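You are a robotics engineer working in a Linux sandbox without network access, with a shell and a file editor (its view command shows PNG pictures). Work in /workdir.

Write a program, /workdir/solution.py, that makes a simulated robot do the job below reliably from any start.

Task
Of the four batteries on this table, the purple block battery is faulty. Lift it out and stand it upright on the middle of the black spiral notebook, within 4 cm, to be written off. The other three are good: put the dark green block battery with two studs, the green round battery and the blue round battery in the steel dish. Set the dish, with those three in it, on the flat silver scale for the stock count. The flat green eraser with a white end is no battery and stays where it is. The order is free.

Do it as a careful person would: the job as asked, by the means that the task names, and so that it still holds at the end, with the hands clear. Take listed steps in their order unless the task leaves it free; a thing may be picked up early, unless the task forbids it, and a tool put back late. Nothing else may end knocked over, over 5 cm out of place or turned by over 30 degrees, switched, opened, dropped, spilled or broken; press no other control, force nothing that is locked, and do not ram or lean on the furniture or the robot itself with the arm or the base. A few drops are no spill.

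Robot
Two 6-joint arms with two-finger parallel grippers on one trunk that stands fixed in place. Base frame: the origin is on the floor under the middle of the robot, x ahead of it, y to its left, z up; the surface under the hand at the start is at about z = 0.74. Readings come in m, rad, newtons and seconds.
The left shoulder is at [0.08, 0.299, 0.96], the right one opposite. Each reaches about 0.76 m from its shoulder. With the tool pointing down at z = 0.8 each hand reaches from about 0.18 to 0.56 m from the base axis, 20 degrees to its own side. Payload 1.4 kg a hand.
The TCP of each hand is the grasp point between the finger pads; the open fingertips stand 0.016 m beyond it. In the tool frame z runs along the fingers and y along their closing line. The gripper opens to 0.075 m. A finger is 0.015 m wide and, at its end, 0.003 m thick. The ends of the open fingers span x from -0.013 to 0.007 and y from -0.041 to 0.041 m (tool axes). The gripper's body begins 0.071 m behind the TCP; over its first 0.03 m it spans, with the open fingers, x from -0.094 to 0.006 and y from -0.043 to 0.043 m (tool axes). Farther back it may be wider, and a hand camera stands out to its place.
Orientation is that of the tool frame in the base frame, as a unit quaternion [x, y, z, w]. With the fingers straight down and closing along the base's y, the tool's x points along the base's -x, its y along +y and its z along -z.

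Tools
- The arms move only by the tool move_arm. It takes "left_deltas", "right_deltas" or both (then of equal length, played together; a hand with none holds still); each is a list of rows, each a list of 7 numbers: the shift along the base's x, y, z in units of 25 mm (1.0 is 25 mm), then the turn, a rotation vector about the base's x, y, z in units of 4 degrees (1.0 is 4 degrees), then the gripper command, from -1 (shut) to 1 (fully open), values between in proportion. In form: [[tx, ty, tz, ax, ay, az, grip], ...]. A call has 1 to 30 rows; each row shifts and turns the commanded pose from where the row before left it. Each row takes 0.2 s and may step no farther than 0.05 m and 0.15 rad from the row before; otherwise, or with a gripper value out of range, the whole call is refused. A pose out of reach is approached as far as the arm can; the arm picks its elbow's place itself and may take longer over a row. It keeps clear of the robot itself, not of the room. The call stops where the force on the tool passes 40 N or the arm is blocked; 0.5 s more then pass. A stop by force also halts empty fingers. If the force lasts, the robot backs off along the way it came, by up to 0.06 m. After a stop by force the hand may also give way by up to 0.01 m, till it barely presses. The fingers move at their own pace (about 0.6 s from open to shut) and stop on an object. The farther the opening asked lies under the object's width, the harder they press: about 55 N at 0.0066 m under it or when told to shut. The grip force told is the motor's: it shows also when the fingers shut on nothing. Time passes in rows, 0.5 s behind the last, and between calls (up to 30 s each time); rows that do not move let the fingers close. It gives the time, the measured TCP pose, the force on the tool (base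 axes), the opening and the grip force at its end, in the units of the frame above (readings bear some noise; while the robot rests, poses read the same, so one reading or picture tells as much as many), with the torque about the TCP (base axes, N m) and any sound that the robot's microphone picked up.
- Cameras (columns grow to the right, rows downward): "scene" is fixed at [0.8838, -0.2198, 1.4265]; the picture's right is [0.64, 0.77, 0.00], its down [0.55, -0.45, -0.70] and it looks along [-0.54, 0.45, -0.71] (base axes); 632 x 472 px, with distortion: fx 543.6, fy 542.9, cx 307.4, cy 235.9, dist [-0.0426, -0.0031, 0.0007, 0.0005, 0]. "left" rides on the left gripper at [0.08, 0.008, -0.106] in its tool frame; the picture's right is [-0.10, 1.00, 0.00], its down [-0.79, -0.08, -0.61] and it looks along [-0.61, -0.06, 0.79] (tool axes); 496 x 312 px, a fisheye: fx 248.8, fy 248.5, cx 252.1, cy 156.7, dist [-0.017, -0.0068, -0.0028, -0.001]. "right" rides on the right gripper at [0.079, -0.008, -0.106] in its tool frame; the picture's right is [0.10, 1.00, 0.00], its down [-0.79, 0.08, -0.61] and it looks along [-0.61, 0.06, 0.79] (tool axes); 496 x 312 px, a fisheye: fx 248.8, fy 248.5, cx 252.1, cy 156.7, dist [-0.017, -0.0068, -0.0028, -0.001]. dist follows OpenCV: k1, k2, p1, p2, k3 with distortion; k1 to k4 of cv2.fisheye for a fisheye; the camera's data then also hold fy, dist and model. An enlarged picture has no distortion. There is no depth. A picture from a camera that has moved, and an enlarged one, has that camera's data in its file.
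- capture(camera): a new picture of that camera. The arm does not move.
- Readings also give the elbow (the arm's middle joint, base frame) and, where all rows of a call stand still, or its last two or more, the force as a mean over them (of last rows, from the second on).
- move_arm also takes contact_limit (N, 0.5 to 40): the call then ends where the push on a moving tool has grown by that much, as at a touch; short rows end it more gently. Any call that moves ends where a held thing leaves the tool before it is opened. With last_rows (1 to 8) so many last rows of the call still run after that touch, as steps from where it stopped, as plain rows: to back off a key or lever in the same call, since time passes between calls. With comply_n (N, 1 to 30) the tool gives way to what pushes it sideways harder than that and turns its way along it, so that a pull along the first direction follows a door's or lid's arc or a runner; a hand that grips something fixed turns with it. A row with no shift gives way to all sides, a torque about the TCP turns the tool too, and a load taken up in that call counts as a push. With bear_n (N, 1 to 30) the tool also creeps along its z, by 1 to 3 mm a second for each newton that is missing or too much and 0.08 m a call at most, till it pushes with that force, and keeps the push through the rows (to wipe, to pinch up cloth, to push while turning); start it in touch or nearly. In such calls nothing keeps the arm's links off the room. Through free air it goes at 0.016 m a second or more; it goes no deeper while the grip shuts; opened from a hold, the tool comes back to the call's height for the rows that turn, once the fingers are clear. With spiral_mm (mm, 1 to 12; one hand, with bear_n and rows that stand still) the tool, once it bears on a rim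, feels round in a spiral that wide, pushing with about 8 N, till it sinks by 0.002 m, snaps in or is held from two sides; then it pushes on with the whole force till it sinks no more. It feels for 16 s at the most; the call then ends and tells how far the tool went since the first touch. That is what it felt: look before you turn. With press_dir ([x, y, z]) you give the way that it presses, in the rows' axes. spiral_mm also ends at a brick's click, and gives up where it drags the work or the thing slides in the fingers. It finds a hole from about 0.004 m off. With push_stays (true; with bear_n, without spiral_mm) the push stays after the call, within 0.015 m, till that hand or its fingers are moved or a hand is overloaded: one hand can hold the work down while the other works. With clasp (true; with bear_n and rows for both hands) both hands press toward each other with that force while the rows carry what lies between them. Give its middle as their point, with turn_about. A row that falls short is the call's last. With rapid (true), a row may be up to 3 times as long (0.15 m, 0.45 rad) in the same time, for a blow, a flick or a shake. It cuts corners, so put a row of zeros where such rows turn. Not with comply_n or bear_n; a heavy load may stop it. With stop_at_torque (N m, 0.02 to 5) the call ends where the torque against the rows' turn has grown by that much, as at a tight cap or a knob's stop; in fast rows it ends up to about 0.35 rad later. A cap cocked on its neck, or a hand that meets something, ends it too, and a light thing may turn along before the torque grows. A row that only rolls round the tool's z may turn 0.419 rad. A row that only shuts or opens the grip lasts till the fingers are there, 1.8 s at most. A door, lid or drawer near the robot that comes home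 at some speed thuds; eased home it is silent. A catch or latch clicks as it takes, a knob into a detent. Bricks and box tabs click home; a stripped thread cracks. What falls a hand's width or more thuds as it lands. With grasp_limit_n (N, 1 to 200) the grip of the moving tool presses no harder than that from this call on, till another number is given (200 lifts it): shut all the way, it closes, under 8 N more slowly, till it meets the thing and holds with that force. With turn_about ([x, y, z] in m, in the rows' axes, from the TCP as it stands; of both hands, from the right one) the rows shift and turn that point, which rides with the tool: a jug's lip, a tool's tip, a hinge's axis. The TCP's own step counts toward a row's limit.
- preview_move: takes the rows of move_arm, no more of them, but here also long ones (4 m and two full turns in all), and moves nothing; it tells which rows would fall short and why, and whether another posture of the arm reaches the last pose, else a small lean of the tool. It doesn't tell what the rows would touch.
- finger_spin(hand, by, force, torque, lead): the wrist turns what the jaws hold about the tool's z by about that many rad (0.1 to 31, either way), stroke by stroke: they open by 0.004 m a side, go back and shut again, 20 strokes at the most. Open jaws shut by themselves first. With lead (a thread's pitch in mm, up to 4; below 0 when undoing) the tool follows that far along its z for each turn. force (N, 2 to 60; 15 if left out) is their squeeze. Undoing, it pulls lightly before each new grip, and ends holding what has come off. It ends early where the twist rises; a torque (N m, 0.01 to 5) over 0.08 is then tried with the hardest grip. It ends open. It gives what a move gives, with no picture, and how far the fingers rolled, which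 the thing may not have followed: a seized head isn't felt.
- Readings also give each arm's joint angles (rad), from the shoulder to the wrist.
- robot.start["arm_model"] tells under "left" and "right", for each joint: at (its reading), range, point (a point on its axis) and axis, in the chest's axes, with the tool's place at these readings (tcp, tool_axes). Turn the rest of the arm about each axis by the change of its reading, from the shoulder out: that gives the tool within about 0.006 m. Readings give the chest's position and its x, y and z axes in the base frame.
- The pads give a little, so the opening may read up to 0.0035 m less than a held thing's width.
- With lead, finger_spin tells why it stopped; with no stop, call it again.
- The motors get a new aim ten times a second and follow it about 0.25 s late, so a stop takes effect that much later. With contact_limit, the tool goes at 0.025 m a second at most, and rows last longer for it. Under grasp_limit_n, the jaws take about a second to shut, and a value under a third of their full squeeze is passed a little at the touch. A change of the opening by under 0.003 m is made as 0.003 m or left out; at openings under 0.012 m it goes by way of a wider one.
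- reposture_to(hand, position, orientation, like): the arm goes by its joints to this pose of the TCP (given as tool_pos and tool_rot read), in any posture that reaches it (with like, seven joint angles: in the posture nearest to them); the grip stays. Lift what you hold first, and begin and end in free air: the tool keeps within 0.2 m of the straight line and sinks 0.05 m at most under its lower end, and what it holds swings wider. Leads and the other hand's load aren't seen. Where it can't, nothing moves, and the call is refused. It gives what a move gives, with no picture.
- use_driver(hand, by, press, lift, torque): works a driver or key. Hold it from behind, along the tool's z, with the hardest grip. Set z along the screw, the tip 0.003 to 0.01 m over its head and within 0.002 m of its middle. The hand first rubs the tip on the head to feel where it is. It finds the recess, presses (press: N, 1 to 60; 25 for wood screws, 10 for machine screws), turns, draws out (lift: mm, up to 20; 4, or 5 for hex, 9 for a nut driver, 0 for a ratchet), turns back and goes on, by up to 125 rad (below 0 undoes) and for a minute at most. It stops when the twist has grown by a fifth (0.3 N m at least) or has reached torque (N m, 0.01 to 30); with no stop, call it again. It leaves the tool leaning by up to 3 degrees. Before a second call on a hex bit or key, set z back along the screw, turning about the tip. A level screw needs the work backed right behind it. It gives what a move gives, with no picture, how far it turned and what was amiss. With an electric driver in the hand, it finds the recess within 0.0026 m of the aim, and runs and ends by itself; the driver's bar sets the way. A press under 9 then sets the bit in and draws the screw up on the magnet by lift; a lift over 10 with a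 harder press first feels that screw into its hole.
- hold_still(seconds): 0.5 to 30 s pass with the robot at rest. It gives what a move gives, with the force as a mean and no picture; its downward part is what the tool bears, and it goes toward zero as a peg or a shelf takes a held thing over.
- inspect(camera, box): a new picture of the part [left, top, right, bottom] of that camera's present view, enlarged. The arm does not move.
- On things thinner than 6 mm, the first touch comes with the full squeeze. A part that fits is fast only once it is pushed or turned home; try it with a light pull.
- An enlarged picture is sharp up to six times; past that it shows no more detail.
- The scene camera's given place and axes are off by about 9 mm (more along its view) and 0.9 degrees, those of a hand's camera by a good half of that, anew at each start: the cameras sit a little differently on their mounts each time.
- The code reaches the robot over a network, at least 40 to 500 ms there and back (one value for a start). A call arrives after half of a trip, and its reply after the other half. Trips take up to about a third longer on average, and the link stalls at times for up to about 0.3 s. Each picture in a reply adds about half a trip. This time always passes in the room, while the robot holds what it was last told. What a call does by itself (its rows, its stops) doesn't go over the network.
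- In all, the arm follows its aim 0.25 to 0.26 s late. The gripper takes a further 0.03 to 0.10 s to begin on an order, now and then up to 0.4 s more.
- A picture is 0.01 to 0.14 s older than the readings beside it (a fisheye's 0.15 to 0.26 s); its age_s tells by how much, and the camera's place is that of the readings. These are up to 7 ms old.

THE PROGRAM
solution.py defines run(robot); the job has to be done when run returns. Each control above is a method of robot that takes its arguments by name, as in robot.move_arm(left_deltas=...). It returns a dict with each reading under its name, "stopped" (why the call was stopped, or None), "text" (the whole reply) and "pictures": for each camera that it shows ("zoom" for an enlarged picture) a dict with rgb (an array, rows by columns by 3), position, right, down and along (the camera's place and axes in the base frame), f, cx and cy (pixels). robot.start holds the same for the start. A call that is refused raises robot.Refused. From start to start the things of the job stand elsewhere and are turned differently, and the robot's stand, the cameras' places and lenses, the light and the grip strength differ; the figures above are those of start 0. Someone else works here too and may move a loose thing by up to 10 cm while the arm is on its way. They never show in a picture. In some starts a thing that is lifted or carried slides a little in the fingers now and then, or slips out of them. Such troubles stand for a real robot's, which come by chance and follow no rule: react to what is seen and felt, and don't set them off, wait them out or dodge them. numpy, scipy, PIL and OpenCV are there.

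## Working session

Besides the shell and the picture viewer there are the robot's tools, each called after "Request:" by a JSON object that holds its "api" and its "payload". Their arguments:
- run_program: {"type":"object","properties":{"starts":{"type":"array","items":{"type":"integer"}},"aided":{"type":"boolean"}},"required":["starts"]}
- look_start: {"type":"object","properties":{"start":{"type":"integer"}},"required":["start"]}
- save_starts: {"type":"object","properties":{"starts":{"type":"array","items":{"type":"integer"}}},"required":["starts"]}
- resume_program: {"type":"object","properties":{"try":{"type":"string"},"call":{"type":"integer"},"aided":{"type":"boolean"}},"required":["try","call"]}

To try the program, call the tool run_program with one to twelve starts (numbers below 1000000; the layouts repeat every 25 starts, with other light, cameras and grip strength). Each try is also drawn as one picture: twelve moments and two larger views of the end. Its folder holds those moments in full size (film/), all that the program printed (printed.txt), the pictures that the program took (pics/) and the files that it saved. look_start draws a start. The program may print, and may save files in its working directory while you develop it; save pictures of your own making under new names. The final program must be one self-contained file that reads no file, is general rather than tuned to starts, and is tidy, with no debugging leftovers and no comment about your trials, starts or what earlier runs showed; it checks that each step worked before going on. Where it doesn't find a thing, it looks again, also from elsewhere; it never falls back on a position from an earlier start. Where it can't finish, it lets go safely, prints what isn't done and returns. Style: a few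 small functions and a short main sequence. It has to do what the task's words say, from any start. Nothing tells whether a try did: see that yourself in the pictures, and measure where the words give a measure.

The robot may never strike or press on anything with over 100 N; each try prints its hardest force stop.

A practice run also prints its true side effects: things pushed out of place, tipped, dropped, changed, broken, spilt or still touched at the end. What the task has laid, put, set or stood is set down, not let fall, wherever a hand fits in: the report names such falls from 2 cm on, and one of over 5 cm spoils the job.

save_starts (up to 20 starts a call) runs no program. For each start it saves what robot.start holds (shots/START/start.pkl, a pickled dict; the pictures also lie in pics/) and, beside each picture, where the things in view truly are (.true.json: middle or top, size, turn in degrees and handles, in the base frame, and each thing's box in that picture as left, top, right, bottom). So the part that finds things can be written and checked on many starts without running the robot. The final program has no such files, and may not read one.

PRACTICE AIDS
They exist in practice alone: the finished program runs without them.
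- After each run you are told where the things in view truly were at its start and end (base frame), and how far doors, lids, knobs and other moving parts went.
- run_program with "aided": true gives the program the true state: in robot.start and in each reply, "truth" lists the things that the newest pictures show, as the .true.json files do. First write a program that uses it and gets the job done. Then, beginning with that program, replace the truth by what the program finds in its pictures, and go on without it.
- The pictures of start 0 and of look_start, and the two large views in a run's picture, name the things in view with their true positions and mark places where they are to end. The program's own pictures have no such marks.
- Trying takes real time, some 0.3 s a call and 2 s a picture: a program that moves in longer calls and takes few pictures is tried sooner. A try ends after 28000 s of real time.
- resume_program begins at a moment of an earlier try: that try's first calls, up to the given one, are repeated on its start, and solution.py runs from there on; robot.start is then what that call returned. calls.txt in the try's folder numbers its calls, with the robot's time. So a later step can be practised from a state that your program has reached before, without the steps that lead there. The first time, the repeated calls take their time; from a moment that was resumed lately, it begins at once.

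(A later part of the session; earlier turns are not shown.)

```bash
cd /workdir; cat src/c_planning.py src/d_arms.py
```

```text
# ---------------------------------------------------------------- planning

HANDS, OPEN = ("left", "right"), 0.075
UPPER_ARM, FOREARM, WRIST_TO_TCP = 0.264, 0.2523, np.array([0.044, 0.0, 0.1663])
DOWN = np.diag([-1.0, 1.0, -1.0])
TRUNK_CORNER = np.array([0.155, 0.45, 0.86])
TOO_COSTLY = 14


@dataclass
class Hold:
    """Where a hand grips a thing, in the thing's own axes, with its width there and the opening to come with."""
    hand: str
    pos: np.ndarray
    rot: np.ndarray
    width: float
    gap: float
    cost: float

    def at(self, pos, rot):
        return pos + rot @ self.pos, rot @ self.rot


def slack(shoulder, pos, rot):
    """How far the arm stays from its limits at these tool poses, in rad; below 0 out of reach."""
    x, y, z = np.moveaxis(pos - rot @ WRIST_TO_TCP - shoulder, -1, 0)
    local = turn(UP, -np.arctan2(y, x)) @ rot
    pitch = np.arctan2(local[..., 0, 2], local[..., 2, 2]) % (2 * np.pi)
    cos, sin = np.cos(pitch), np.sin(pitch)
    roll = np.arctan2(*(local[..., 0, k] * cos - local[..., 2, k] * sin for k in (1, 0)))
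    out, up = np.hypot(x, y) - 0.02 - 0.074 * sin, z - 0.074 * cos
    span = np.hypot(out, up)
    bend = np.arccos(np.clip((span ** 2 - UPPER_ARM ** 2 - FOREARM ** 2) / (2 * UPPER_ARM * FOREARM), -1, 1))
    upper = np.arctan2(out, up) - np.arctan2(FOREARM * np.sin(bend), UPPER_ARM + FOREARM * np.cos(bend))
    return np.min([10 * (UPPER_ARM + FOREARM - 0.005 - span), 2.6 - bend, 1.53 - abs(pitch - upper - bend - 0.24),
                   2.0 - abs(roll), 1.3 - abs(np.arcsin(local[..., 1, 2])), 10 * (np.hypot(x, y) - 0.15)], 0)


def hand_shape(gap):
    """Points on the two wedge-shaped fingers, the gripper's body and its camera, in the tool's axes."""
    z = np.linspace(0.016, -0.054, 11)
    back = np.interp(-z, [-0.016, 0.04, 0.054], [-0.007, -0.057, -0.094])
    outer = gap / 2 + np.interp(-z, [-0.016, 0.008, 0.048], [0.003, 0.0065, 0.024])
    fingers = [np.c_[x, side * outer, z] for x in (back, back / 2, 0 * z + 0.007) for side in (-1, 1)]
    body = product(np.linspace(-0.094, 0.006, 5), np.linspace(-0.05, 0.05, 5), [-0.066])
    camera = product((0.07, 0.095), (-0.02, 0.0, 0.02), (-0.101, -0.125))
    return np.vstack([*fingers, *body, *camera])


def body_shape(thing):
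    """Points on a thing, in its own axes."""
    if thing.name == DISH:
        return np.vstack([ring(24) * thing.bulk + rise * UP * HALF[DISH] for rise in (-1, 1)])
    return np.array(list(product(np.linspace(-1, 1, 5), (-1, 1), (-1, 0, 1)))) * thing.bulk


def placed(shape, pos, rot):
    return shape @ np.swapaxes(rot, -1, -2) + pos[..., None, :]


def room(things, points, floor=TABLE, hollow=True):
    """The least distance of each set of points from the things that rise above a floor, and from the trunk."""
    gaps = [thing.distance(points, hollow) for thing in things if thing.top > floor + 0.004]
    trunk = box_distance(np.stack([points[..., 0], abs(points[..., 1]), points[..., 2]], -1) - TRUNK_CORNER)
    return np.min([trunk, *gaps], (0, -1))


def worry(margin, scale):
    """A cost that grows as a margin shrinks, and is endless where there is none."""
    return np.where(margin > 0, 5 * np.exp(-abs(margin) / scale), np.inf)


def pose_cost(shoulder, pos, rot, gap, things, floor):
    """How awkward tool poses are: near the arm's limits, near other things, or leaning."""
    reach = np.minimum(slack(shoulder, pos, rot), slack(shoulder, pos + 0.07 * UP, rot))
    shape, costs, ok = hand_shape(gap), np.full(len(pos), np.inf), reach > 0
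    points = placed(shape, pos[ok], rot[ok])
    free = np.minimum(room(things, points, floor), points[:, shape[:, 2] < -0.03, 2].min(-1) - floor)
    lean = np.arccos(np.clip(-rot[ok, 2, 2], -1, 1))
    costs[ok] = worry(reach[ok], 0.08) + worry(free, 0.006) + (lean / 0.55) ** 3
    return costs


def is_low(thing):
    return thing.top - thing.bottom < 0.035


def release_gap(thing, width):
    return min(width + (0.009 if is_low(thing) else 0.018), OPEN)


def pinches(thing):
    """Each (point, closing line, way down, width, cost) at which a thing can be pinched."""
    if thing.name == DISH:
        cos, sin = np.array([1, DISH_SLOPE]) / np.hypot(1, DISH_SLOPE)
        pinch = HALF[DISH] - np.array([0.002, 0.002, 0]) - 0.013 * np.array([sin, sin, cos])
        return [(thing.pos + (out + UP) * pinch, cos * out - sin * UP, -cos * UP - sin * out, 0.002, 0)
                for out in ring(20)]
    point = thing.pos + 0.008 * (thing.name in BLOCKS) * thing.rot[:, 2]
    widths = 2 * np.array(HALF[thing.name]) + EXTRA[thing.name]
    return [(point, thing.rot[:, k], -UP, widths[k], np.interp(widths[k], [0.017, 0.026, 0.05], [0, 0.5, 5]))
            for k in range(3) if abs(thing.rot[2, k]) < 0.5]


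def holds(arms, things, name, hand):
    """A hand's holds on a thing: either way round, leaning about the closing line, opened as wide as there is room."""
    thing, around = things[name], [other for other in things.values() if other.name != name]
    leans = np.radians([-12, 0, 12, 24, 35] if name == DISH else [-30, -15, 0, 12, 24, 35] + [45] * (name in BLOCKS))
    now, facing_now = arms.pose(hand)
    for (point, across, down, width, cost), flip, lean in product(pinches(thing), (1, -1), leans):
        rot = np.c_[np.cross(across, down) * flip, across * flip, down] @ turn([0, 1, 0], -lean)
        pos = point - 0.008 * rot[:, 2]
        if name != DISH:
            pos[2] = thing.bottom + (0.002 if is_low(thing) else 0.018) - 0.016 * rot[2, 2] + 0.007 * abs(rot[2, 0])
        if apart(thing.pos, now) < 0.12:
            cost += Rotation.from_matrix(rot @ facing_now.T).magnitude()
        gaps = np.minimum(width + np.array([0.032, 0.022, 0.013]), OPEN)
        costs = cost + np.array([0, 0.5, 1.5]) + [
            pose_cost(arms.shoulder(hand), pos[None], rot[None], gap, around, thing.bottom)[0] for gap in gaps]
        yield Hold(hand, (pos - thing.pos) @ thing.rot, thing.rot.T @ rot, width, gaps[costs.argmin()], costs.min())


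def spots(thing, goal):
    """Places, turns and their costs for a thing on its goal, or on the bare table if the goal is None."""
    rots = turn(UP, np.arange(24) * np.pi / 12) @ (np.eye(3) if thing.name == PURPLE and goal else thing.rot)
    if goal is None:
        floors, rots = list(product(np.linspace(0.26, 0.56, 7), np.linspace(-0.4, 0.4, 17), [TABLE])), rots[::2]
    elif goal.name == DISH:
        floors = goal.middle + np.vstack([0 * UP, 0.01 * ring(6), 0.019 * ring(12), 0.027 * ring(24), 0.036 * ring(16)])
    else:
        floors = goal.middle + np.vstack([0 * UP, 0.01 * ring(8)])
    places = np.repeat(floors + UP * (abs(rots[0, 2]) @ HALF[thing.name]), len(rots), 0)
    rots, away = np.tile(rots, (len(floors), 1, 1)), (places - (goal.middle if goal else thing.pos)) * [1, 1, 0]
    if goal and thing.name in CELLS:  # side by side, with room between them
        along, across = (abs((away * rots[:, :, k]).sum(1)) for k in (0, 1))
        return places, rots, 120 * abs(across - 0.027) + 60 * along
    return places, rots, norm(away, axis=1) * (3 if goal is None else 80 if goal.name == DISH else 150)


def way(shoulder, start, end, step):
    """Poses that lead round the shoulder, keep a load level and never turn the wrist through its stop."""
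    def polar(pos, rot):
        heading = np.arctan2(*(pos - shoulder)[1::-1])
        twist = (np.arctan2(-rot[0, 1], rot[1, 1]) - heading + np.pi) % (2 * np.pi) - np.pi
        return np.array([apart(pos, shoulder), heading, pos[2], heading + twist]), turn(UP, -heading - twist) @ rot

    (first, tilt), (last, last_tilt) = polar(*start), polar(*end)
    swing, change = Rotation.from_matrix(last_tilt @ tilt.T).as_rotvec(), abs(last - first)
    length = max(norm(change[:3] * [1, max(first[0], last[0]), 1]), (change[3] + norm(swing)) / 3.4)
    shares = np.linspace(0, 1, int(length / step) + 2)
    radius, heading, height, yaw = (first + np.outer(shares, last - first)).T
    places = np.c_[shoulder[:2] + radius[:, None] * turn(UP, heading)[:, :2, 0], height]
    return places, turn(UP, yaw) @ turn(swing, shares) @ tilt


def contents(things):
    """The names of the small things that are in the dish."""
    return [name for name in COLOUR if name in things and DISH in things and things[DISH].covers(things[name].pos)]


def others(things, name):
    """All things but this one and what rides in it."""
    riding = contents(things) if name == DISH else []
    return [thing for thing in things.values() if thing.name not in (name, *riding)]


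def plans(arms, things, name, goal, options):
    """The feasible (hold, thing on its spot) pairs, the easiest first."""
    thing, around, floor = things[name], others(things, name), goal.surface if goal else TABLE
    places, rots, costs = spots(thing, goal)
    costs += worry(room(around, placed(body_shape(thing), places, rots), floor) - (0 if goal else 0.025), 0.005)
    places, rots, costs = (values[costs < TOO_COSTLY] for values in (places, rots, costs))
    ranked, best = [], TOO_COSTLY
    for hold in sorted(options, key=lambda hold: hold.cost):
        if hold.cost > best or not len(costs):
            break
        totals = hold.cost + costs + pose_cost(arms.shoulder(hold.hand), *hold.at(places, rots),
                                               release_gap(thing, hold.width), around, floor)
        ranked += [(totals[k], hold, k) for k in np.flatnonzero(totals < TOO_COSTLY)]
        best = min(best, totals.min() + 0.5)
    for total, hold, k in sorted(ranked, key=lambda entry: entry[0]):
        shoulder = arms.shoulder(hold.hand)
        path = way(shoulder, hold.at(thing.pos, thing.rot), hold.at(places[k], rots[k]), 0.04)
        if slack(shoulder, np.maximum(path[0], [-1, -1, TABLE + 0.09]), path[1]).min() > 0:
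            yield hold, Thing(name, places[k], rots[k], total)


def choose(arms, things, name, hands=HANDS):
    """(hold, spot, goal) for a thing: straight to its goal, else to a place on the table from where that works."""
    def all_holds(things, hands):
        return [hold for hand in hands for hold in holds(arms, things, name, hand)]

    goal = things[GOAL[name]]
    for hold, spot in plans(arms, things, name, goal, all_holds(things, hands)):
        return hold, spot, goal
    for hold, spot in islice(plans(arms, things, name, None, all_holds(things, hands)), 0, 400, 10):
        later = moved(things, spot)
        if next(plans(arms, later, name, goal, all_holds(later, HANDS)), None):
            return hold, spot, None
    raise Setback(f"there is no safe way to take the {name} to the {goal.name}")


def moved(things, thing):
    """The map with a thing in a new pose; what is in the dish goes along."""
    before, result = things[thing.name], {**things, thing.name: thing}
    spin = thing.rot @ before.rot.T
    for name in contents(things) if thing.name == DISH else []:
        result[name] = Thing(name, thing.pos + spin @ (things[name].pos - before.pos), spin @ things[name].rot)
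    return result


# ---------------------------------------------------------------- moving

class Arms:
    """Both arms, commanded in the map's frame, which lies by an offset from the frame of each arm's readings."""

    def __init__(self, robot):
        self.robot, self.readings = robot, robot.start
        self.offset, self.measured = dict.fromkeys(HANDS, np.zeros(3)), set()
        self.opening = dict.fromkeys(HANDS, OPEN)

    def correct(self, hand, error):
        """Shifts a hand's offset; the other one's goes along till it has been measured itself."""
        self.measured.add(hand)
        for other in {hand} | set(HANDS) - self.measured:
            self.offset[other] = self.offset[other] + error

    def pose(self, hand):
        rot = Rotation.from_quat(self.readings[hand + "_tool_rot"]).as_matrix()
        return self.readings[hand + "_tool_pos"] + self.offset[hand], rot

    def gap(self, hand):
        return self.readings[hand + "_finger_gap"]

    def shoulder(self, hand):
        x, y, _ = self.robot.start["arm_model"][hand]["point"][0]
        return self.robot.start["chest position"] + self.offset[hand] + [x, y, 0]

    def follow(self, hand, places, rots, **options):
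        """Goes through the poses, a row each. Tells why it stopped, if it did."""
        pos, rot = self.pose(hand)
        spins = Rotation.from_matrix(rots @ np.transpose([rot, *rots[:-1]], (0, 2, 1))).as_rotvec(degrees=True)
        grips = np.full(len(places), 2 * self.opening[hand] / OPEN - 1)
        rows = np.c_[np.diff([pos, *places], axis=0) / 0.025, spins / 4, grips]
        for part in np.array_split(rows, (len(rows) + 29) // 30):
            self.readings = self.robot.move_arm(**{hand + "_deltas": part.tolist()}, **options)
            if self.readings["stopped"]:
                return self.readings["stopped"]
        return None

    def go(self, hand, places, rots):
        stopped = self.follow(hand, places, rots)
        if stopped:
            raise Setback(f"the {hand} arm was stopped: {stopped}")

    def settle(self, hand, pos, rot, within=0.002):
        """Goes straight to a pose nearby, and makes up for what the soft joints fall short."""
        for attempt in range(5):
            now, facing_now = self.pose(hand)
            if attempt and apart(now, pos) < within and abs(now[2] - pos[2]) < 2 * within:
                break
            places, rots = way(self.shoulder(hand), (now, facing_now), (pos, rot), 0.015)
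            self.go(hand, places[1:], rots[1:])

    def set_fingers(self, hand, opening):
        pos, rot = self.pose(hand)
        self.opening[hand] = opening
        self.go(hand, [pos] * 2, np.array([rot] * 2))

    def rise(self, hand, height):
        pos, rot = self.pose(hand)
        count = int(max(height - pos[2], 0) / 0.015) + 1
        return np.linspace(pos, [*pos[:2], max(height, pos[2])], count + 1)[1:], np.array([rot] * count)

    def travel(self, hand, pos, rot, things, load=None):
        """Goes up and across to above a pose, just high enough to clear the things. load: its points in tool axes."""
        shape = hand_shape(max(self.opening[hand], self.gap(hand)))
        shape, step, least = (shape, 0.04, 0.085) if load is None else (np.vstack([shape, load]), 0.018, 0.028)
        places, rots = way(self.shoulder(hand), self.pose(hand), (pos, rot), step)
        lifts = np.arange(0, 0.2, 0.004)
        points = placed(shape, places + lifts[:, None, None] * UP, rots)
        clear = (points[..., 2].min(-1) > TABLE + least) & (room(things, points, hollow=False) > 0.028)
        steps = abs(np.subtract.outer(*[np.arange(len(places))] * 2))
        places[:, 2] = np.max(places[:, 2] + lifts[clear.argmax(0)] - 0.6 * step * np.maximum(steps - 1, 0), 1)
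        up, level = self.rise(hand, places[0, 2])
        self.go(hand, np.vstack([up, places]), np.vstack([level, rots]))
        return places[-1]

    def park(self, things, but=None):
        """Swings both hands aside, out of the scene camera's sight lines."""
        for hand, heading in zip(HANDS, (1.65, -1.65)):
            pos, rot = self.shoulder(hand) + turn(UP, heading) @ [0.26, 0, -0.02], turn(UP, heading) @ DOWN
            if hand != but and norm(self.pose(hand)[0] - pos) > 0.08:
                self.travel(hand, pos, rot, things)

    def lower(self, hand, height):
        """Sinks gently to a height, or till a second push meets the same resistance. Tells whether it touched."""
        for limit in (6, 12, 12, 14, 14):
            pos, rot = self.pose(hand)
            count = int(abs(pos[2] - height) / 0.004) + 1
            places = np.linspace(pos, [*pos[:2], height], count + 1)[1:]
            if not self.follow(hand, places, np.array([rot] * count), contact_limit=limit):
                return False
            if limit > 6 and pos[2] - self.pose(hand)[0][2] < 0.003:
                break
        return True
```

```bash
cd /workdir; cat src/e_finding.py src/f_job.py; cat dev/hook.py dev/rl.py dev/ed.py dev/build.sh
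```

```text
# ---------------------------------------------------------------- finding

BIG = (NOTEBOOK, SCALE, DISH)


def give(camera, name):
    """The doubt in a thing's height (m) and tilt (rad), as far as its outline is to settle them."""
    return (0.001, 0.002) if camera == "scene" else (0.002 if name in CELLS else 0.008, 0.035)


def floor_at(things, point):
    """The height of the topmost surface at a place."""
    return max([TABLE] + [things[name].surface for name in BIG if name in things and things[name].covers(point)])


def patches(view, colour):
    """Where over the table the picture shows patches of a colour that are about a battery's size."""
    mask = cv2.morphologyEx(view.mask(colour), cv2.MORPH_CLOSE, np.ones((3, 3)))
    _, _, stats, centres = cv2.connectedComponentsWithStats(mask)
    for area, centre in zip(stats[1:, 4], centres[1:]):
        ray = view.ray(centre)
        place = view.at_height(ray, TABLE + 0.015)
        if ray[2] < 0 and all(abs(place - WORK_MIDDLE)[:2] < WORK_REACH):
            if 4e-5 < area * view.pixel_size(place) ** 2 < 4e-3:
                yield place


def readings_of(view, colour, place, things, camera):
    """How well each small thing of this colour, resting any way, explains the patch at a place."""
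    distances, ray = edge_distances(view.mask(colour), 0.003 / view.pixel_size(place)), place - view.origin
    for name in (name for name in COLOUR if COLOUR[name] == colour):
        for rest, yaw in product(resting_turns(name), np.arange(4) * np.pi / 4):
            height = abs(rest[2]) @ HALF[name]
            pos = view.at_height(ray, floor_at(things, view.at_height(ray, TABLE + 0.01 + height)) + height)
            yield studs_first(view, fit_small(view, distances, Thing(name, pos, turn(UP, yaw) @ rest), give(camera, name)))


class Eyes:
    """The three cameras; all that they find is given in the map's frame."""

    def __init__(self, robot, arms):
        self.robot, self.arms, pictures = robot, arms, robot.start["pictures"]
        self.gains = {camera: white_balance(picture) for camera, picture in pictures.items()}
        self.brightest = {hand: pictures[hand]["rgb"].max(2) for hand in HANDS}
        self.mount = {hand: np.zeros(3) for hand in HANDS}

    def view_of(self, camera, picture):
        shift = self.arms.offset[camera] + self.arms.pose(camera)[1] @ self.mount[camera] if camera in HANDS else 0
        return View(picture, self.gains[camera], shift)

    def capture(self, camera):
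        picture = self.robot.capture(camera=camera)["pictures"][camera]
        if camera in HANDS and self.arms.gap(camera) > OPEN - 0.002:
            self.brightest[camera] = np.maximum(self.brightest[camera], picture["rgb"].max(2))
            stated = View(picture, shift=self.arms.offset[camera])
            error = mount_error(stated, self.brightest[camera], *self.arms.pose(camera))
            self.mount[camera] = self.mount[camera] if error is None else error
        return self.view_of(camera, picture)

    def enlarge(self, camera, view, place, radius):
        half = min(radius / view.pixel_size(place), view.size[1] / 2)
        middle = np.clip(view.project(place), half, view.size - half)
        box = np.r_[middle - half, middle + half].astype(int).tolist()
        return self.view_of(camera, self.robot.inspect(camera=camera, box=box)["pictures"]["zoom"])

    def small_things(self, camera, view, things, near=WORK_MIDDLE, within=1.0):
        """The batteries and the eraser that a picture shows near a place, each told by its enlarged outline."""
        fits, zooms, found = [], [], {}
        for colour in ("green", "blue", "purple"):
            for place in (place for place in patches(view, colour) if apart(place, near) < within):
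                zoom = next((zoom for zoom in zooms if zoom.shows(place, 0.035)), None)
                if zoom is None:
                    zoom = self.enlarge(camera, view, place, 0.06)
                    zooms.append(zoom)
                fits += readings_of(zoom, colour, place, things, camera)
        for fit in sorted(fits, key=lambda fit: -fit.match):
            if fit.match > 0.55 and all(apart(fit.pos, thing.pos) > 0.013 for thing in found.values()):
                found.setdefault(fit.name, fit)
        return found

    def big_things(self, camera, view, known, found):
        """Adds the notebook, the scale and the dish to what is found, as far as a picture shows them."""
        for name in (name for name in BIG if name not in found):
            fits = [fit_big(view, name, WORK_MIDDLE + UP * HALF[name], WORK_REACH, give(camera, name))]
            if name == DISH and SCALE in found:
                fits.append(fit_big(view, name, found[SCALE].middle + UP * HALF[name], (0.08, 0.08), give(camera, name)))
            best = max(fits, key=lambda fit: fit.match)
            if best.match > 0.3:
                found[name] = facing(view, best, known.get(name)) if name == SCALE else best


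# ---------------------------------------------------------------- the job

LOOKOUTS = {"left": (0.4, -0.3, -1.0), "right": (1.0, 0.3, -0.4)}  # headings from the shoulder


class Bench:
    """The robot at its table, with the map of the things on it."""

    def __init__(self, robot):
        self.arms = Arms(robot)
        self.eyes = Eyes(robot, self.arms)
        self.things = {}
        self.held = None

    def cameras(self):
        """Gets the cameras ready, one after the other: the scene's, then the hands' from several lookouts."""
        self.arms.park(self.things.values())
        yield "scene"
        for hand in HANDS:
            for heading in LOOKOUTS[hand]:
                self.arms.park(self.things.values(), but=hand)
                self.arms.opening[hand] = OPEN
                pos = self.arms.shoulder(hand) + turn(UP, heading) @ [0.3, 0, 0.02]
                self.arms.travel(hand, pos, turn(UP, heading) @ DOWN, self.things.values())
                yield hand

    def survey(self):
        """Maps the table anew. What was seen in the dish, and is not seen outside, is still behind its wall."""
        found = {}
        for camera in self.cameras():
            view = self.eyes.capture(camera)
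            self.eyes.big_things(camera, view, self.things, found)
            found = {**self.eyes.small_things(camera, view, found), **found}
            if DISH in found and DISH in self.things:
                carried = moved(self.things, replace(found[DISH], rot=self.things[DISH].rot))
                found.update({name: carried[name] for name in contents(self.things)
                              if name not in found or name in contents(found)})
            if all(name in found for name in (*GOAL, *BIG)):
                break
        self.things = found

    def sight(self, hand, name):
        """The thing as the hand's camera sees it."""
        view = self.eyes.capture(hand)
        seen = {} if self.held else self.eyes.small_things(hand, view, self.things, self.things[name].pos, 0.14)
        if name in BIG:
            view.hide(self.hand_outlines(hand))
            seen[name] = fit_big(view, name, self.things[name].pos, (0.12, 0.12), give(hand, name))
            if name == DISH:
                seen[name].rot = self.things[name].rot
        if name not in seen or seen[name].match < 0.2:
            raise Setback(f"the {hand} hand's camera does not show the {name}")
        return seen

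    def hand_outlines(self, hand):
        """The points of each finger, and of a held battery, in the map."""
        shape = hand_shape(self.arms.gap(hand))[:66]
        parts = [np.vstack([half, half * [1, 0, 1] + [0, side * self.arms.gap(hand) / 2, 0]])
                 for side in (-1, 1) for half in [shape[shape[:, 1] * side > 0]]]
        parts += [shape[shape[:, 2] < -0.045]] + ([self.load()] if self.held else [])
        return [placed(part, *self.arms.pose(hand)) for part in parts]

    def load(self):
        """The held thing's points in the tool's axes."""
        name, hold = self.held
        return (body_shape(self.things[name]) - hold.pos) @ hold.rot

    def line_up(self, hand, name):
        """Corrects the arms' offset by the hand's view of a thing; a great surprise is checked by a new survey."""
        seen, expected = self.sight(hand, name), self.things[name]
        surprise = expected.pos - seen[name].pos
        if norm(surprise[:2]) > 0.025:
            self.survey()
            if name in self.things and apart(self.things[name].pos, expected.pos) < 0.01:
                self.arms.correct(hand, surprise)
            raise Setback(f"the {name} is {norm(surprise[:2]) * 100:.0f} cm from where it was expected")
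        self.arms.correct(hand, surprise)
        self.things.update({other: replace(thing, pos=thing.pos + surprise) for other, thing in seen.items()
                            if other == name or thing.match > 0.7})

    def look_closely(self, hand, name):
        """Corrects the offset once more, by an enlarged picture from just above a battery."""
        thing = self.things[name]
        zoom = self.eyes.enlarge(hand, self.eyes.capture(hand), thing.pos, 0.04)
        distances = edge_distances(zoom.mask(COLOUR[name]), 0.003 / zoom.pixel_size(thing.pos))
        seen = fit_small(zoom, distances, thing, give(hand, name))
        if seen.match < 0.45 or apart(seen.pos, thing.pos) > 0.025:
            raise Setback(f"the {name} is not between the fingers")
        self.arms.correct(hand, thing.pos - seen.pos)
        self.things[name] = replace(seen, pos=thing.pos)

    def approach(self, name):
        """Brings a hand to above a thing. Gives the hold, the spot and the goal, which is None for the bare table."""
        hands = HANDS
        for _ in range(4):
            hold, spot, goal = choose(self.arms, self.things, name, hands)
            pos, rot = hold.at(self.things[name].pos, self.things[name].rot)
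            now, facing_now = self.arms.pose(hold.hand)
            if hands != HANDS and apart(pos, now) < 0.03 and (rot.T @ facing_now).trace() > 2.9:
                break
            hands, self.arms.opening[hold.hand] = [hold.hand], OPEN
            self.arms.travel(hold.hand, pos, rot, self.things.values())
            self.line_up(hold.hand, name)
        return hold, spot, goal

    def grip(self, name, hold):
        """Lowers the open fingers round a thing, to the touch if it lies flat, and shuts them."""
        arms, hand, low = self.arms, hold.hand, is_low(self.things[name])
        arms.opening[hand] = hold.gap
        for _ in range(3):
            pos, rot = hold.at(self.things[name].pos, self.things[name].rot)
            height = self.things[name].top + 0.032
            arms.settle(hand, np.append(pos[:2], max(height, arms.pose(hand)[0][2])), rot, 0.004)
            arms.lower(hand, height)
            (self.line_up if name == DISH else self.look_closely)(hand, name)
            pos, rot = hold.at(self.things[name].pos, self.things[name].rot)
            arms.settle(hand, np.append(pos[:2], arms.pose(hand)[0][2]), rot)
            touched = arms.lower(hand, pos[2] - 0.025 * low)
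            miss = arms.pose(hand)[0][2] - pos[2]
            if abs(miss) < 0.008 and (touched or not low):
                self.held = name, hold
                arms.set_fingers(hand, 0)
                if -0.005 < arms.gap(hand) - hold.width < 0.006:
                    return
                raise Setback(f"the fingers did not close on the {name}")
            arms.go(hand, *arms.rise(hand, height + miss))
            arms.correct(hand, -UP * np.clip(miss, -0.02, 0.012) * low)
        raise Setback(f"the fingers do not get down round the {name}")

    def carry(self, spot):
        """Takes the held thing to above a spot."""
        name, hold = self.held
        pos, rot = hold.at(spot.pos, spot.rot)
        above = self.arms.travel(hold.hand, pos, rot, others(self.things, name), self.load())
        self.arms.settle(hold.hand, above, rot, 0.003)
        self.things = moved(self.things, replace(spot, pos=spot.pos + (above - pos)))
        if self.arms.gap(hold.hand) < hold.width - 0.005:
            raise Setback(f"the {name} has slipped from the fingers")

    def aim(self, goal):
        """Looks at the goal once more, and gives the held thing's spot on it."""
        name, hold = self.held
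        if goal.name != SCALE:
            seen = self.sight(hold.hand, goal.name)[goal.name]
            held = self.things.pop(name)
            self.things = {**moved(self.things, replace(seen, pos=np.append(seen.pos[:2], goal.pos[2]))), name: held}
        for _, spot in plans(self.arms, self.things, name, self.things[goal.name], [replace(hold, cost=0)]):
            return spot
        raise Setback(f"there is no room for the {name} on the {goal.name}")

    def set_down(self, spot):
        """Lowers the held thing till it is borne, and lets go."""
        name, hold = self.held
        height = hold.at(spot.pos, spot.rot)[0][2]
        touched = self.arms.lower(hold.hand, height - 0.035)
        if not touched or self.arms.pose(hold.hand)[0][2] > height + 0.022:
            raise Setback(f"the {name} did not come to rest at the right height")
        self.things = moved(self.things, spot)
        self.release()

    def release(self):
        (name, hold), self.held = self.held, None
        self.arms.set_fingers(hold.hand, release_gap(self.things[name], max(self.arms.gap(hold.hand), hold.width)))
        self.arms.go(hold.hand, *self.arms.rise(hold.hand, TABLE + 0.11))

    def transfer(self, name):
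        hold, spot, goal = self.approach(name)
        hand = hold.hand
        self.grip(name, hold)
        self.carry(spot)
        if goal:
            spot = self.aim(goal)
            self.carry(spot)
        self.set_down(spot)
        if goal and goal.name == DISH:
            self.arms.set_fingers(hand, OPEN)
            seen = self.eyes.small_things(hand, self.eyes.capture(hand), self.things, spot.pos, 0.1)
            self.things.update({other: thing for other, thing in seen.items() if goal.covers(thing.pos)})

    def let_go(self):
        if self.held:
            self.release()


def is_done(things, name):
    if name not in things or GOAL[name] not in things:
        return False
    thing, goal = things[name], things[GOAL[name]]
    if goal.name == DISH:
        return name in contents(things)
    return thing.rot[2, 2] > 0.9 and apart(thing.pos, goal.middle) < 0.025


def run(robot):
    bench, tries = Bench(robot), dict.fromkeys(GOAL, 0)
    while True:
        bench.survey()
        left = [name for name in GOAL if not is_done(bench.things, name)]
        ready = [name for name in left if {name, GOAL[name]} <= bench.things.keys() and tries[name] < 3]
        if not ready:
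            break
        tries[ready[0]] += 1
        try:
            bench.transfer(ready[0])
        except Setback as setback:
            print("Setback:", setback)
            bench.let_go()
    print("Not done: " + ", ".join(left) if left else "The job is done.")


# ================================================================ development hook
import pickle, time, traceback
_run, LOG = run, []
np.set_printoptions(precision=4, suppress=True, linewidth=200)


def _desc(t):
    tilt = '' if abs(t.rot[2, 2]) > .9 else ' LYING z=%s' % t.rot[:, 2].round(1)
    return '%s %s yaw %.0f m %.2f%s' % (t.name, t.pos.round(4), np.degrees(np.arctan2(t.rot[1, 0], t.rot[0, 0])), t.match, tilt)


class _Spy:
    def __init__(s, robot):
        s.r, s.start, s.Refused, s.n = robot, robot.start, robot.Refused, 0

    def __getattr__(s, name):
        def call(**k):
            r = getattr(s.r, name)(**k); s.n += 1
            LOG.append((name, k, {a: b for a, b in r.items() if a != 'pictures'}, {c: {a: b for a, b in p.items() if a != 'rgb'} for c, p in (r.get('pictures') or {}).items()}))
            if name == 'move_arm':
                h = 'left' if 'left_deltas' in k else 'right'; d = np.array(k[h + '_deltas'])
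                print('  #%d %s n=%d d=%s g=%.2f %s-> t=%.1f %s F%s gap %.4f %s %s' % (s.n, h[0], len(d), (d[:, :3].sum(0) * 25).round(1), d[-1, 6], k.get('contact_limit', ''), r['clock'], r[h + '_tool_pos'], r[h + '_force'], r[h + '_finger_gap'], r['stopped'] or '', 'OUT OF REACH' if 'out of reach' in r['text'] else ''))
            else:
                print('  #%d %s %s' % (s.n, name, k))
            return r
        return call


def _wrap(cls, name, after):
    f = getattr(cls, name)
    def g(self, *a, **k):
        r = f(self, *a, **k); after(self, r, *a); return r
    setattr(cls, name, g)


def _show(title, things):
    print(title); [print('     ', _desc(t)) for t in things.values()]


_wrap(Bench, 'survey', lambda b, r: _show('SURVEY offset %s' % b.arms.offset, b.things))
_wrap(Bench, 'line_up', lambda b, r, h, n: print('LINE UP', _desc(b.things[n]), 'offset', b.arms.offset[h], 'mount', b.eyes.mount[h]))
_wrap(Bench, 'look_closely', lambda b, r, h, n: print('CLOSE', _desc(b.things[n]), 'offset', b.arms.offset[h]))
_wrap(Bench, 'aim', lambda b, r, g: print('AIM', _desc(b.things[g.name]), 'was', g.pos, '->', _desc(r)))
_wrap(Eyes, 'small_things', lambda e, r, c, *a: _show('  seen by ' + c, r))
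_choose = choose


def choose(arms, things, name, hands=HANDS):
    t0 = time.process_time(); hold, spot, goal = _choose(arms, things, name, hands); t = things[name]
    pos, rot = hold.at(t.pos, t.rot); p2, r2 = hold.at(spot.pos, spot.rot)
    print('PLAN', name, hold.hand, 'pos', pos, 'z', rot[:, 2].round(2), 'y', rot[:, 1].round(2), 'gap %.3f' % hold.gap, '->', p2, 'y', r2[:, 1].round(2), goal and goal.name, '%.1fs' % (time.process_time() - t0))
    return hold, spot, goal


def run(robot):
    t0 = time.time()
    try:
        _run(_Spy(robot))
    except Exception:
        print(traceback.format_exc())
    print('real time %.0f s, cpu %.0f s' % (time.time() - t0, time.process_time()))
    pickle.dump(LOG, open('log.pkl', 'wb'))
"""Helpers to look at a logged run."""
import sys,glob,json,pickle,numpy as np,cv2
import sol as S
np.set_printoptions(precision=4,suppress=True,linewidth=200)
def rundir(n): return glob.glob(f'/workdir/runs/{int(n):03d}_*')[0]
def pic(run,name):
    f=glob.glob(f'{rundir(run)}/pics/{name}*.png')[0]; j=json.load(open(f[:-4]+'.json'))
    j['rgb']=cv2.imread(f)[...,::-1].copy(); return j
def log(run):
    L=pickle.load(open(rundir(run)+'/log.pkl','rb')); files=sorted(f for f in glob.glob(rundir(run)+'/pics/*.png') if '/000_' not in f); k=0; out=[]
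    for name,kw,r,pics in L:
        r=dict(r)
        if pics:
            r['files']=[]
            for c in pics: r['files'].append(files[k]); k+=1
            r['pics']=pics
        out.append((name,kw,r))
    return out
def getpic(r):
    (c,p),=r['pics'].items(); p=dict(p); p['rgb']=cv2.imread(r['files'][0])[...,::-1].copy(); return p
def sheet(ims,cols,out='/workdir/dev/v.png'):
    h=max(i.shape[0] for i in ims); w=max(i.shape[1] for i in ims); rows=(len(ims)+cols-1)//cols
    M=np.zeros((rows*h,cols*w,3),np.uint8)
    for k,i in enumerate(ims): M[k//cols*h:k//cols*h+i.shape[0],k%cols*w:k%cols*w+i.shape[1]]=i
    cv2.imwrite(out,M[...,::-1])
def sub(p,a,b,n=1):
    s=open(p).read(); assert a in s,(p,a); open(p,'w').write(s.replace(a,b) if n==0 else s.replace(a,b,n))
def cut(p,a,b,new):
    s=open(p).read(); i=s.index(a); j=s.index(b,i) if b else len(s); open(p,'w').write(s[:i]+new+s[j:])
A,B,C,D,E,F=['/workdir/src/'+n for n in('a_things.py','b_seeing.py','c_planning.py','d_arms.py','e_finding.py','f_job.py')]
H='/workdir/dev/hook.py'
#!/bin/bash
cd /workdir; cat src/[a-z]_*.py > dev/sol.py
if [ "$1" = debug ]; then cat dev/sol.py dev/hook.py > solution.py; elif [ "$1" = final ]; then cp dev/sol.py solution.py; fi
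```

```bash
cd /workdir; ls runs/006_start0; tail -n 130 runs/006_start0/printed.txt | cut -c1-230
```

```text
calls.txt
film
film.png
log.pkl
pics
printed.txt
solution.py
  #230 l n=1 d=[-2.5  2.2 -4.2] g=-1.00 -> t=322.3 [0.4572, -0.0401, 0.817] F[1.3, -1.9, -4.2] gap 0.0026  
  #231 l n=16 d=[  0.    0.  -63.6] g=-1.00 6-> t=323.3 [0.4445, -0.0294, 0.8051] F[-0.2, -0.1, -1.8] gap 0.0026 stopped in row 2 (left hand): the force on the tool changed by as much as was asked; the commanded pose now lies on t
  #232 l n=13 d=[  0.    0.  -51.7] g=-1.00 12-> t=326.7 [0.4598, -0.0441, 0.7864] F[-0.3, 0.0, -0.1] gap 0.0026 stopped in row 13 (left hand): the force on the tool changed by as much as was asked; the commanded pose now lies on 
  #233 l n=9 d=[  0.   0. -33.] g=-1.00 12-> t=329.1 [0.4618, -0.0459, 0.7804] F[-3.2, 4.5, 8.9] gap 0.0027  
Setback: the dish did not come to rest at the right height
  #234 l n=2 d=[0. 0. 0.] g=-0.45 -> t=330.3 [0.4605, -0.0452, 0.7647] F[1.4, -1.0, 2.5] gap 0.0207  
  #235 l n=6 d=[ 0.   0.  80.1] g=-0.45 -> t=332.1 [0.4571, -0.0396, 0.8204] F[1.1, -1.5, -2.1] gap 0.0207  
  #236 l n=19 d=[-10.7 469.4  56.1] g=-0.45 -> t=336.6 [0.4492, 0.4268, 0.8851] F[6.4, 1.0, -0.4] gap 0.0207  
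  #237 l n=18 d=[-407.1  129.4   63.5] g=-0.45 -> t=340.8 [0.0412, 0.5567, 0.9494] F[-0.2, 2.1, -0.6] gap 0.0207  
  #238 capture {'camera': 'scene'}
  #239 inspect {'camera': 'scene', 'box': [177, 241, 252, 316]}
  #240 inspect {'camera': 'scene', 'box': [119, 334, 206, 421]}
  #241 inspect {'camera': 'scene', 'box': [167, 361, 258, 452]}
  #242 inspect {'camera': 'scene', 'box': [438, 166, 503, 231]}
  seen by scene
      eraser [0.3494 0.0256 0.746 ] yaw 90 m 1.00
      blue round battery [ 0.5438 -0.1019  0.7597] yaw 90 m 0.96
      purple block battery [0.5064 0.4775 0.7746] yaw 16 m 0.95
      green block battery [ 0.4798 -0.1365  0.775 ] yaw 130 m 0.56
SURVEY offset {'left': array([-0.0086, -0.0058,  0.0052]), 'right': array([-0.0086, -0.0058,  0.0052])}
      eraser [0.3494 0.0256 0.746 ] yaw 90 m 1.00
      blue round battery [ 0.5389 -0.076   0.7614] yaw 114 m 1.00
      purple block battery [0.5064 0.4775 0.7746] yaw 16 m 0.95
      green block battery [ 0.4823 -0.134   0.7778] yaw -56 m 1.00
      notebook [0.5077 0.4738 0.7458] yaw 11 m 0.38
      scale [ 0.4081 -0.2133  0.7474] yaw -18 m 0.61
      dish [ 0.4973 -0.1028  0.7596] yaw 0 m 0.54
      green round battery [ 0.4623 -0.128   0.7602] yaw -60 m 1.00
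PLAN dish right pos [ 0.4544 -0.0465  0.7755] z [ 0.31 -0.07 -0.95] y [-0.57  0.78 -0.24] gap 0.034 -> [ 0.3822 -0.1628  0.7934] y [-0.57  0.78 -0.24] scale 0.5s
  #243 r n=30 d=[425.1 517.2 -91.5] g=1.00 -> t=350.3 [0.4608, -0.0411, 0.8507] F[-6.0, -4.9, -0.5] gap 0.0750  
  #244 capture {'camera': 'right'}
  #245 inspect {'camera': 'right', 'box': [98, 0, 250, 151]}
  seen by right
      green block battery [ 0.4955 -0.125   0.7854] yaw 115 m 0.81
      blue round battery [ 0.5842 -0.0785  0.7469] yaw 97 m 0.60
LINE UP dish [ 0.4973 -0.1028  0.7596] yaw 0 m 0.61 offset [-0.0102 -0.0194 -0.0148] mount [-0.0031  0.0027  0.0073]
PLAN dish right pos [ 0.4544 -0.0465  0.7755] z [ 0.31 -0.07 -0.95] y [-0.57  0.78 -0.24] gap 0.034 -> [ 0.3822 -0.1628  0.7934] y [-0.57  0.78 -0.24] scale 0.3s
  #246 r n=1 d=[ 3.7 13.9  0. ] g=-0.09 -> t=352.4 [0.4657, -0.0271, 0.8508] F[-4.8, -3.8, -0.2] gap 0.0344  
  #247 r n=6 d=[  0.    0.  -23.4] g=-0.09 6-> t=354.2 [0.4668, -0.0258, 0.8397] F[-3.0, -3.8, 0.2] gap 0.0344 stopped in row 6 (right hand): the force on the tool changed by as much as was asked; the commanded pose now lies on th
  #248 r n=4 d=[  0.    0.  -12.3] g=-0.09 12-> t=355.6 [0.469, -0.0241, 0.8335] F[0.7, 1.2, 0.4] gap 0.0344  
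  #249 capture {'camera': 'right'}
  #250 inspect {'camera': 'right', 'box': [54, 0, 253, 198]}
  seen by right
      blue round battery [ 0.5433 -0.0965  0.7604] yaw 98 m 0.90
      green block battery [ 0.4727 -0.1312  0.7805] yaw 137 m 0.65
LINE UP dish [ 0.4973 -0.1028  0.7596] yaw 0 m 0.55 offset [-0.0086 -0.0205 -0.0133] mount [-0.0031  0.0027  0.0073]
  #251 r n=1 d=[-6.  -1.9  0. ] g=-0.09 -> t=357.0 [0.4624, -0.0278, 0.8228] F[9.9, 6.7, -0.6] gap 0.0344  
  #252 r n=1 d=[ 0.6  1.8 10.7] g=-0.09 -> t=357.8 [0.4616, -0.0273, 0.8287] F[-0.4, -1.0, -0.6] gap 0.0344  
  #253 r n=1 d=[1.4 1.3 4.8] g=-0.09 -> t=358.6 [0.463, -0.0266, 0.8347] F[6.3, 5.2, -1.6] gap 0.0344  
  #254 r n=12 d=[  0.    0.  -45.8] g=-0.09 6-> t=360.4 [0.4616, -0.0277, 0.8206] F[-3.0, -1.7, -0.9] gap 0.0344 stopped in row 6 (right hand): the force on the tool changed by as much as was asked; the commanded pose now lies on 
  #255 r n=8 d=[  0.    0.  -31.7] g=-0.09 12-> t=362.6 [0.4649, -0.0248, 0.7974] F[-4.6, -4.9, 1.4] gap 0.0344  
  #256 r n=3 d=[ 0.  0. 37.] g=-0.09 -> t=363.8 [0.4622, -0.0278, 0.8164] F[-1.2, 0.6, -3.3] gap 0.0344  
  #257 r n=1 d=[0.8 1.8 9.5] g=-0.09 -> t=364.6 [0.4626, -0.0263, 0.8274] F[-3.1, -3.7, -2.0] gap 0.0344  
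  #258 r n=1 d=[ 0.   0.  -1.5] g=-0.09 6-> t=365.3 [0.4627, -0.0263, 0.8273] F[2.5, 1.7, -2.6] gap 0.0344  
  #259 capture {'camera': 'right'}
  #260 inspect {'camera': 'right', 'box': [50, 0, 242, 192]}
  seen by right
      blue round battery [ 0.5469 -0.0975  0.7617] yaw 98 m 0.88
      green block battery [ 0.4849 -0.1365  0.7747] yaw 61 m 0.64
LINE UP dish [ 0.4973 -0.1028  0.7596] yaw 0 m 0.57 offset [-0.0084 -0.021  -0.0148] mount [-0.0031  0.0027  0.0073]
  #261 r n=1 d=[0.  0.8 0. ] g=-0.09 -> t=366.7 [0.4627, -0.0261, 0.829] F[-1.5, -2.1, -1.5] gap 0.0344  
  #262 r n=10 d=[  0.    0.  -38.6] g=-0.09 6-> t=368.1 [0.4644, -0.0247, 0.8264] F[-1.2, -1.2, -0.9] gap 0.0344 stopped in row 4 (right hand): the force on the tool changed by as much as was asked; the commanded pose now lies on 
  #263 r n=10 d=[  0.   0. -36.] g=-0.09 12-> t=370.7 [0.4659, -0.0226, 0.7994] F[-0.2, -0.5, 1.2] gap 0.0344  
  #264 r n=3 d=[ 0.  0. 37.] g=-0.09 -> t=371.8 [0.4608, -0.0272, 0.8178] F[0.0, 0.9, -2.4] gap 0.0344  
  #265 r n=1 d=[1.9 1.7 9.6] g=-0.09 -> t=372.7 [0.4644, -0.0239, 0.8311] F[-2.1, -2.5, -1.2] gap 0.0344  
  #266 r n=1 d=[ 0.   0.  -3.7] g=-0.09 6-> t=373.8 [0.4651, -0.0245, 0.831] F[-0.2, -0.4, 0.2] gap 0.0344 stopped in row 1 (right hand): the force on the tool changed by as much as was asked; the commanded pose now lies on the ro
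  #267 r n=1 d=[ 0.   0.  -3.6] g=-0.09 12-> t=374.6 [0.4657, -0.0233, 0.8304] F[2.2, 2.2, 2.2] gap 0.0344  
  #268 capture {'camera': 'right'}
  #269 inspect {'camera': 'right', 'box': [48, 0, 246, 198]}
  seen by right
      blue round battery [ 0.545  -0.0982  0.7607] yaw 98 m 0.90
      green block battery [ 0.4692 -0.1309  0.7837] yaw 141 m 0.62
LINE UP dish [ 0.4973 -0.1028  0.7596] yaw 0 m 0.57 offset [-0.0089 -0.0209 -0.0135] mount [-0.0031  0.0027  0.0073]
  #270 r n=1 d=[-2.5 -2.4  0. ] g=-0.09 -> t=376.0 [0.4627, -0.0255, 0.8283] F[-0.8, 0.1, 0.4] gap 0.0344  
  #271 r n=10 d=[  0.    0.  -39.2] g=-0.09 6-> t=378.6 [0.4642, -0.0238, 0.7955] F[-0.4, -0.8, 1.9] gap 0.0344  
  #272 r n=2 d=[0. 0. 0.] g=-1.00 -> t=379.8 [0.4631, -0.028, 0.7966] F[-3.8, -0.7, 2.9] gap 0.0045  
  #273 r n=12 d=[ -72.  -113.9   41. ] g=-1.00 -> t=382.8 [0.4007, -0.1265, 0.8279] F[5.5, 5.9, -1.3] gap 0.0039  
  #274 r n=2 d=[ -9.6 -15.4   9.7] g=-1.00 -> t=383.7 [0.377, -0.1481, 0.8286] F[3.7, 3.2, -3.7] gap 0.0039  
  #275 r n=2 d=[14.1  6.2  9. ] g=-1.00 -> t=384.7 [0.3831, -0.1461, 0.8313] F[-0.9, -0.5, -5.3] gap 0.0039  
  #276 r n=1 d=[8.  4.2 6.3] g=-1.00 -> t=385.5 [0.391, -0.1431, 0.8374] F[-0.2, 0.1, -5.1] gap 0.0039  
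AIM scale [ 0.4081 -0.2133  0.7474] yaw -18 m 0.61 was [ 0.4081 -0.2133  0.7474] -> dish [ 0.4252 -0.219   0.7774] yaw 0 m 0.20
  #277 r n=4 d=[0.1 1.2 0.8] g=-1.00 -> t=386.9 [0.3943, -0.1416, 0.8398] F[3.1, 3.3, -4.6] gap 0.0040  
  #278 r n=1 d=[-3.2 -0.3 -1.6] g=-1.00 -> t=387.7 [0.3915, -0.1422, 0.8395] F[-1.6, -0.9, -4.9] gap 0.0040  
  #279 r n=17 d=[  0.    0.  -67.6] g=-1.00 6-> t=389.8 [0.3927, -0.1404, 0.8241] F[1.8, 0.7, -1.1] gap 0.0039 stopped in row 8 (right hand): the force on the tool changed by as much as was asked; the commanded pose now lies on th
  #280 r n=14 d=[  0.    0.  -52.2] g=-1.00 12-> t=392.0 [0.3918, -0.1398, 0.819] F[1.9, 2.4, 0.9] gap 0.0040 stopped in row 8 (right hand): the force on the tool changed by as much as was asked; the commanded pose now lies on the
  #281 r n=12 d=[  0.    0.  -47.1] g=-1.00 12-> t=394.0 [0.3904, -0.1395, 0.816] F[-0.8, 1.9, 1.9] gap 0.0040 stopped in row 7 (right hand): the force on the tool changed by as much as was asked; the commanded pose now lies on th
  #282 r n=12 d=[  0.    0.  -44.1] g=-1.00 14-> t=396.4 [0.3885, -0.1391, 0.8126] F[-3.5, -0.4, 1.7] gap 0.0040 stopped in row 9 (right hand): the force on the tool changed by as much as was asked; the commanded pose now lies on 
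  #283 r n=11 d=[  0.    0.  -40.7] g=-1.00 14-> t=398.6 [0.3886, -0.1394, 0.8125] F[0.5, 1.4, 2.3] gap 0.0040 stopped in row 8 (right hand): the force on the tool changed by as much as was asked; the commanded pose now lies on th
  #284 r n=2 d=[0. 0. 0.] g=-0.41 -> t=399.8 [0.389, -0.1383, 0.8121] F[-0.8, 1.1, 1.3] gap 0.0220  
  #285 r n=4 d=[ 0.   0.  51.4] g=-0.41 -> t=401.2 [0.3867, -0.141, 0.8536] F[-1.4, -0.3, -2.6] gap 0.0220  
  #286 r n=22 d=[-347.4 -418.2   86.4] g=-0.41 -> t=406.4 [0.0397, -0.5573, 0.9451] F[0.8, -4.7, 2.2] gap 0.0220  
  #287 capture {'camera': 'scene'}
  #288 inspect {'camera': 'scene', 'box': [177, 241, 252, 316]}
  #289 inspect {'camera': 'scene', 'box': [24, 343, 112, 432]}
  #290 inspect {'camera': 'scene', 'box': [71, 362, 162, 454]}
  #291 inspect {'camera': 'scene', 'box': [438, 166, 503, 231]}
  seen by scene
      eraser [0.3493 0.0256 0.7459] yaw 90 m 1.00
      purple block battery [0.5066 0.4772 0.7747] yaw 16 m 0.95
      blue round battery [ 0.4673 -0.1999  0.7629] yaw 96 m 0.95
      green block battery [ 0.4149 -0.2428  0.7782] yaw 124 m 0.59
  #292 l n=12 d=[ 295.1 -139.8   30.6] g=1.00 -> t=411.9 [0.336, 0.4151, 0.9834] F[-4.7, -0.5, -2.8] gap 0.0750  
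  #293 capture {'camera': 'left'}
  #294 inspect {'camera': 'left', 'box': [0, 0, 117, 117]}
  #295 inspect {'camera': 'left', 'box': [224, 122, 292, 191]}
  seen by left
      purple block battery [0.4911 0.4736 0.7731] yaw 16 m 0.99
      eraser [0.3388 0.0105 0.7489] yaw 90 m 0.85
  #296 l n=8 d=[  10.5 -203.8   -2.8] g=1.00 -> t=415.0 [0.3459, 0.2115, 0.9792] F[-3.8, 0.7, -0.9] gap 0.0750  
  #297 capture {'camera': 'left'}
  #298 inspect {'camera': 'left', 'box': [104, 56, 187, 139]}
  #299 inspect {'camera': 'left', 'box': [44, 155, 105, 216]}
  #300 inspect {'camera': 'left', 'box': [74, 166, 133, 225]}
  #301 inspect {'camera': 'left', 'box': [392, 50, 479, 138]}
  seen by left
      blue round battery [ 0.4752 -0.2156  0.7696] yaw 97 m 0.99
      eraser [0.3366 0.0222 0.7464] yaw 90 m 0.96
      purple block battery [0.4916 0.4828 0.7698] yaw 17 m 0.93
      green block battery [ 0.4217 -0.2554  0.7891] yaw 124 m 0.71
SURVEY offset {'left': array([-0.0086, -0.0058,  0.0052]), 'right': array([-0.0089, -0.0209, -0.0135])}
      blue round battery [ 0.4718 -0.2256  0.7711] yaw 98 m 1.00
      eraser [0.3493 0.0256 0.7459] yaw 90 m 1.00
      purple block battery [0.5066 0.4772 0.7747] yaw 16 m 0.95
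      green block battery [ 0.4213 -0.2661  0.7744] yaw 115 m 1.00
      notebook [0.5077 0.4742 0.7459] yaw 11 m 0.38
      scale [ 0.4033 -0.2202  0.7468] yaw -20 m 0.67
      dish [ 0.4246 -0.2304  0.7687] yaw 0 m 0.45
      green round battery [ 0.3896 -0.2556  0.7693] yaw -60 m 1.00
The job is done.
real time 465 s, cpu 32 s
```

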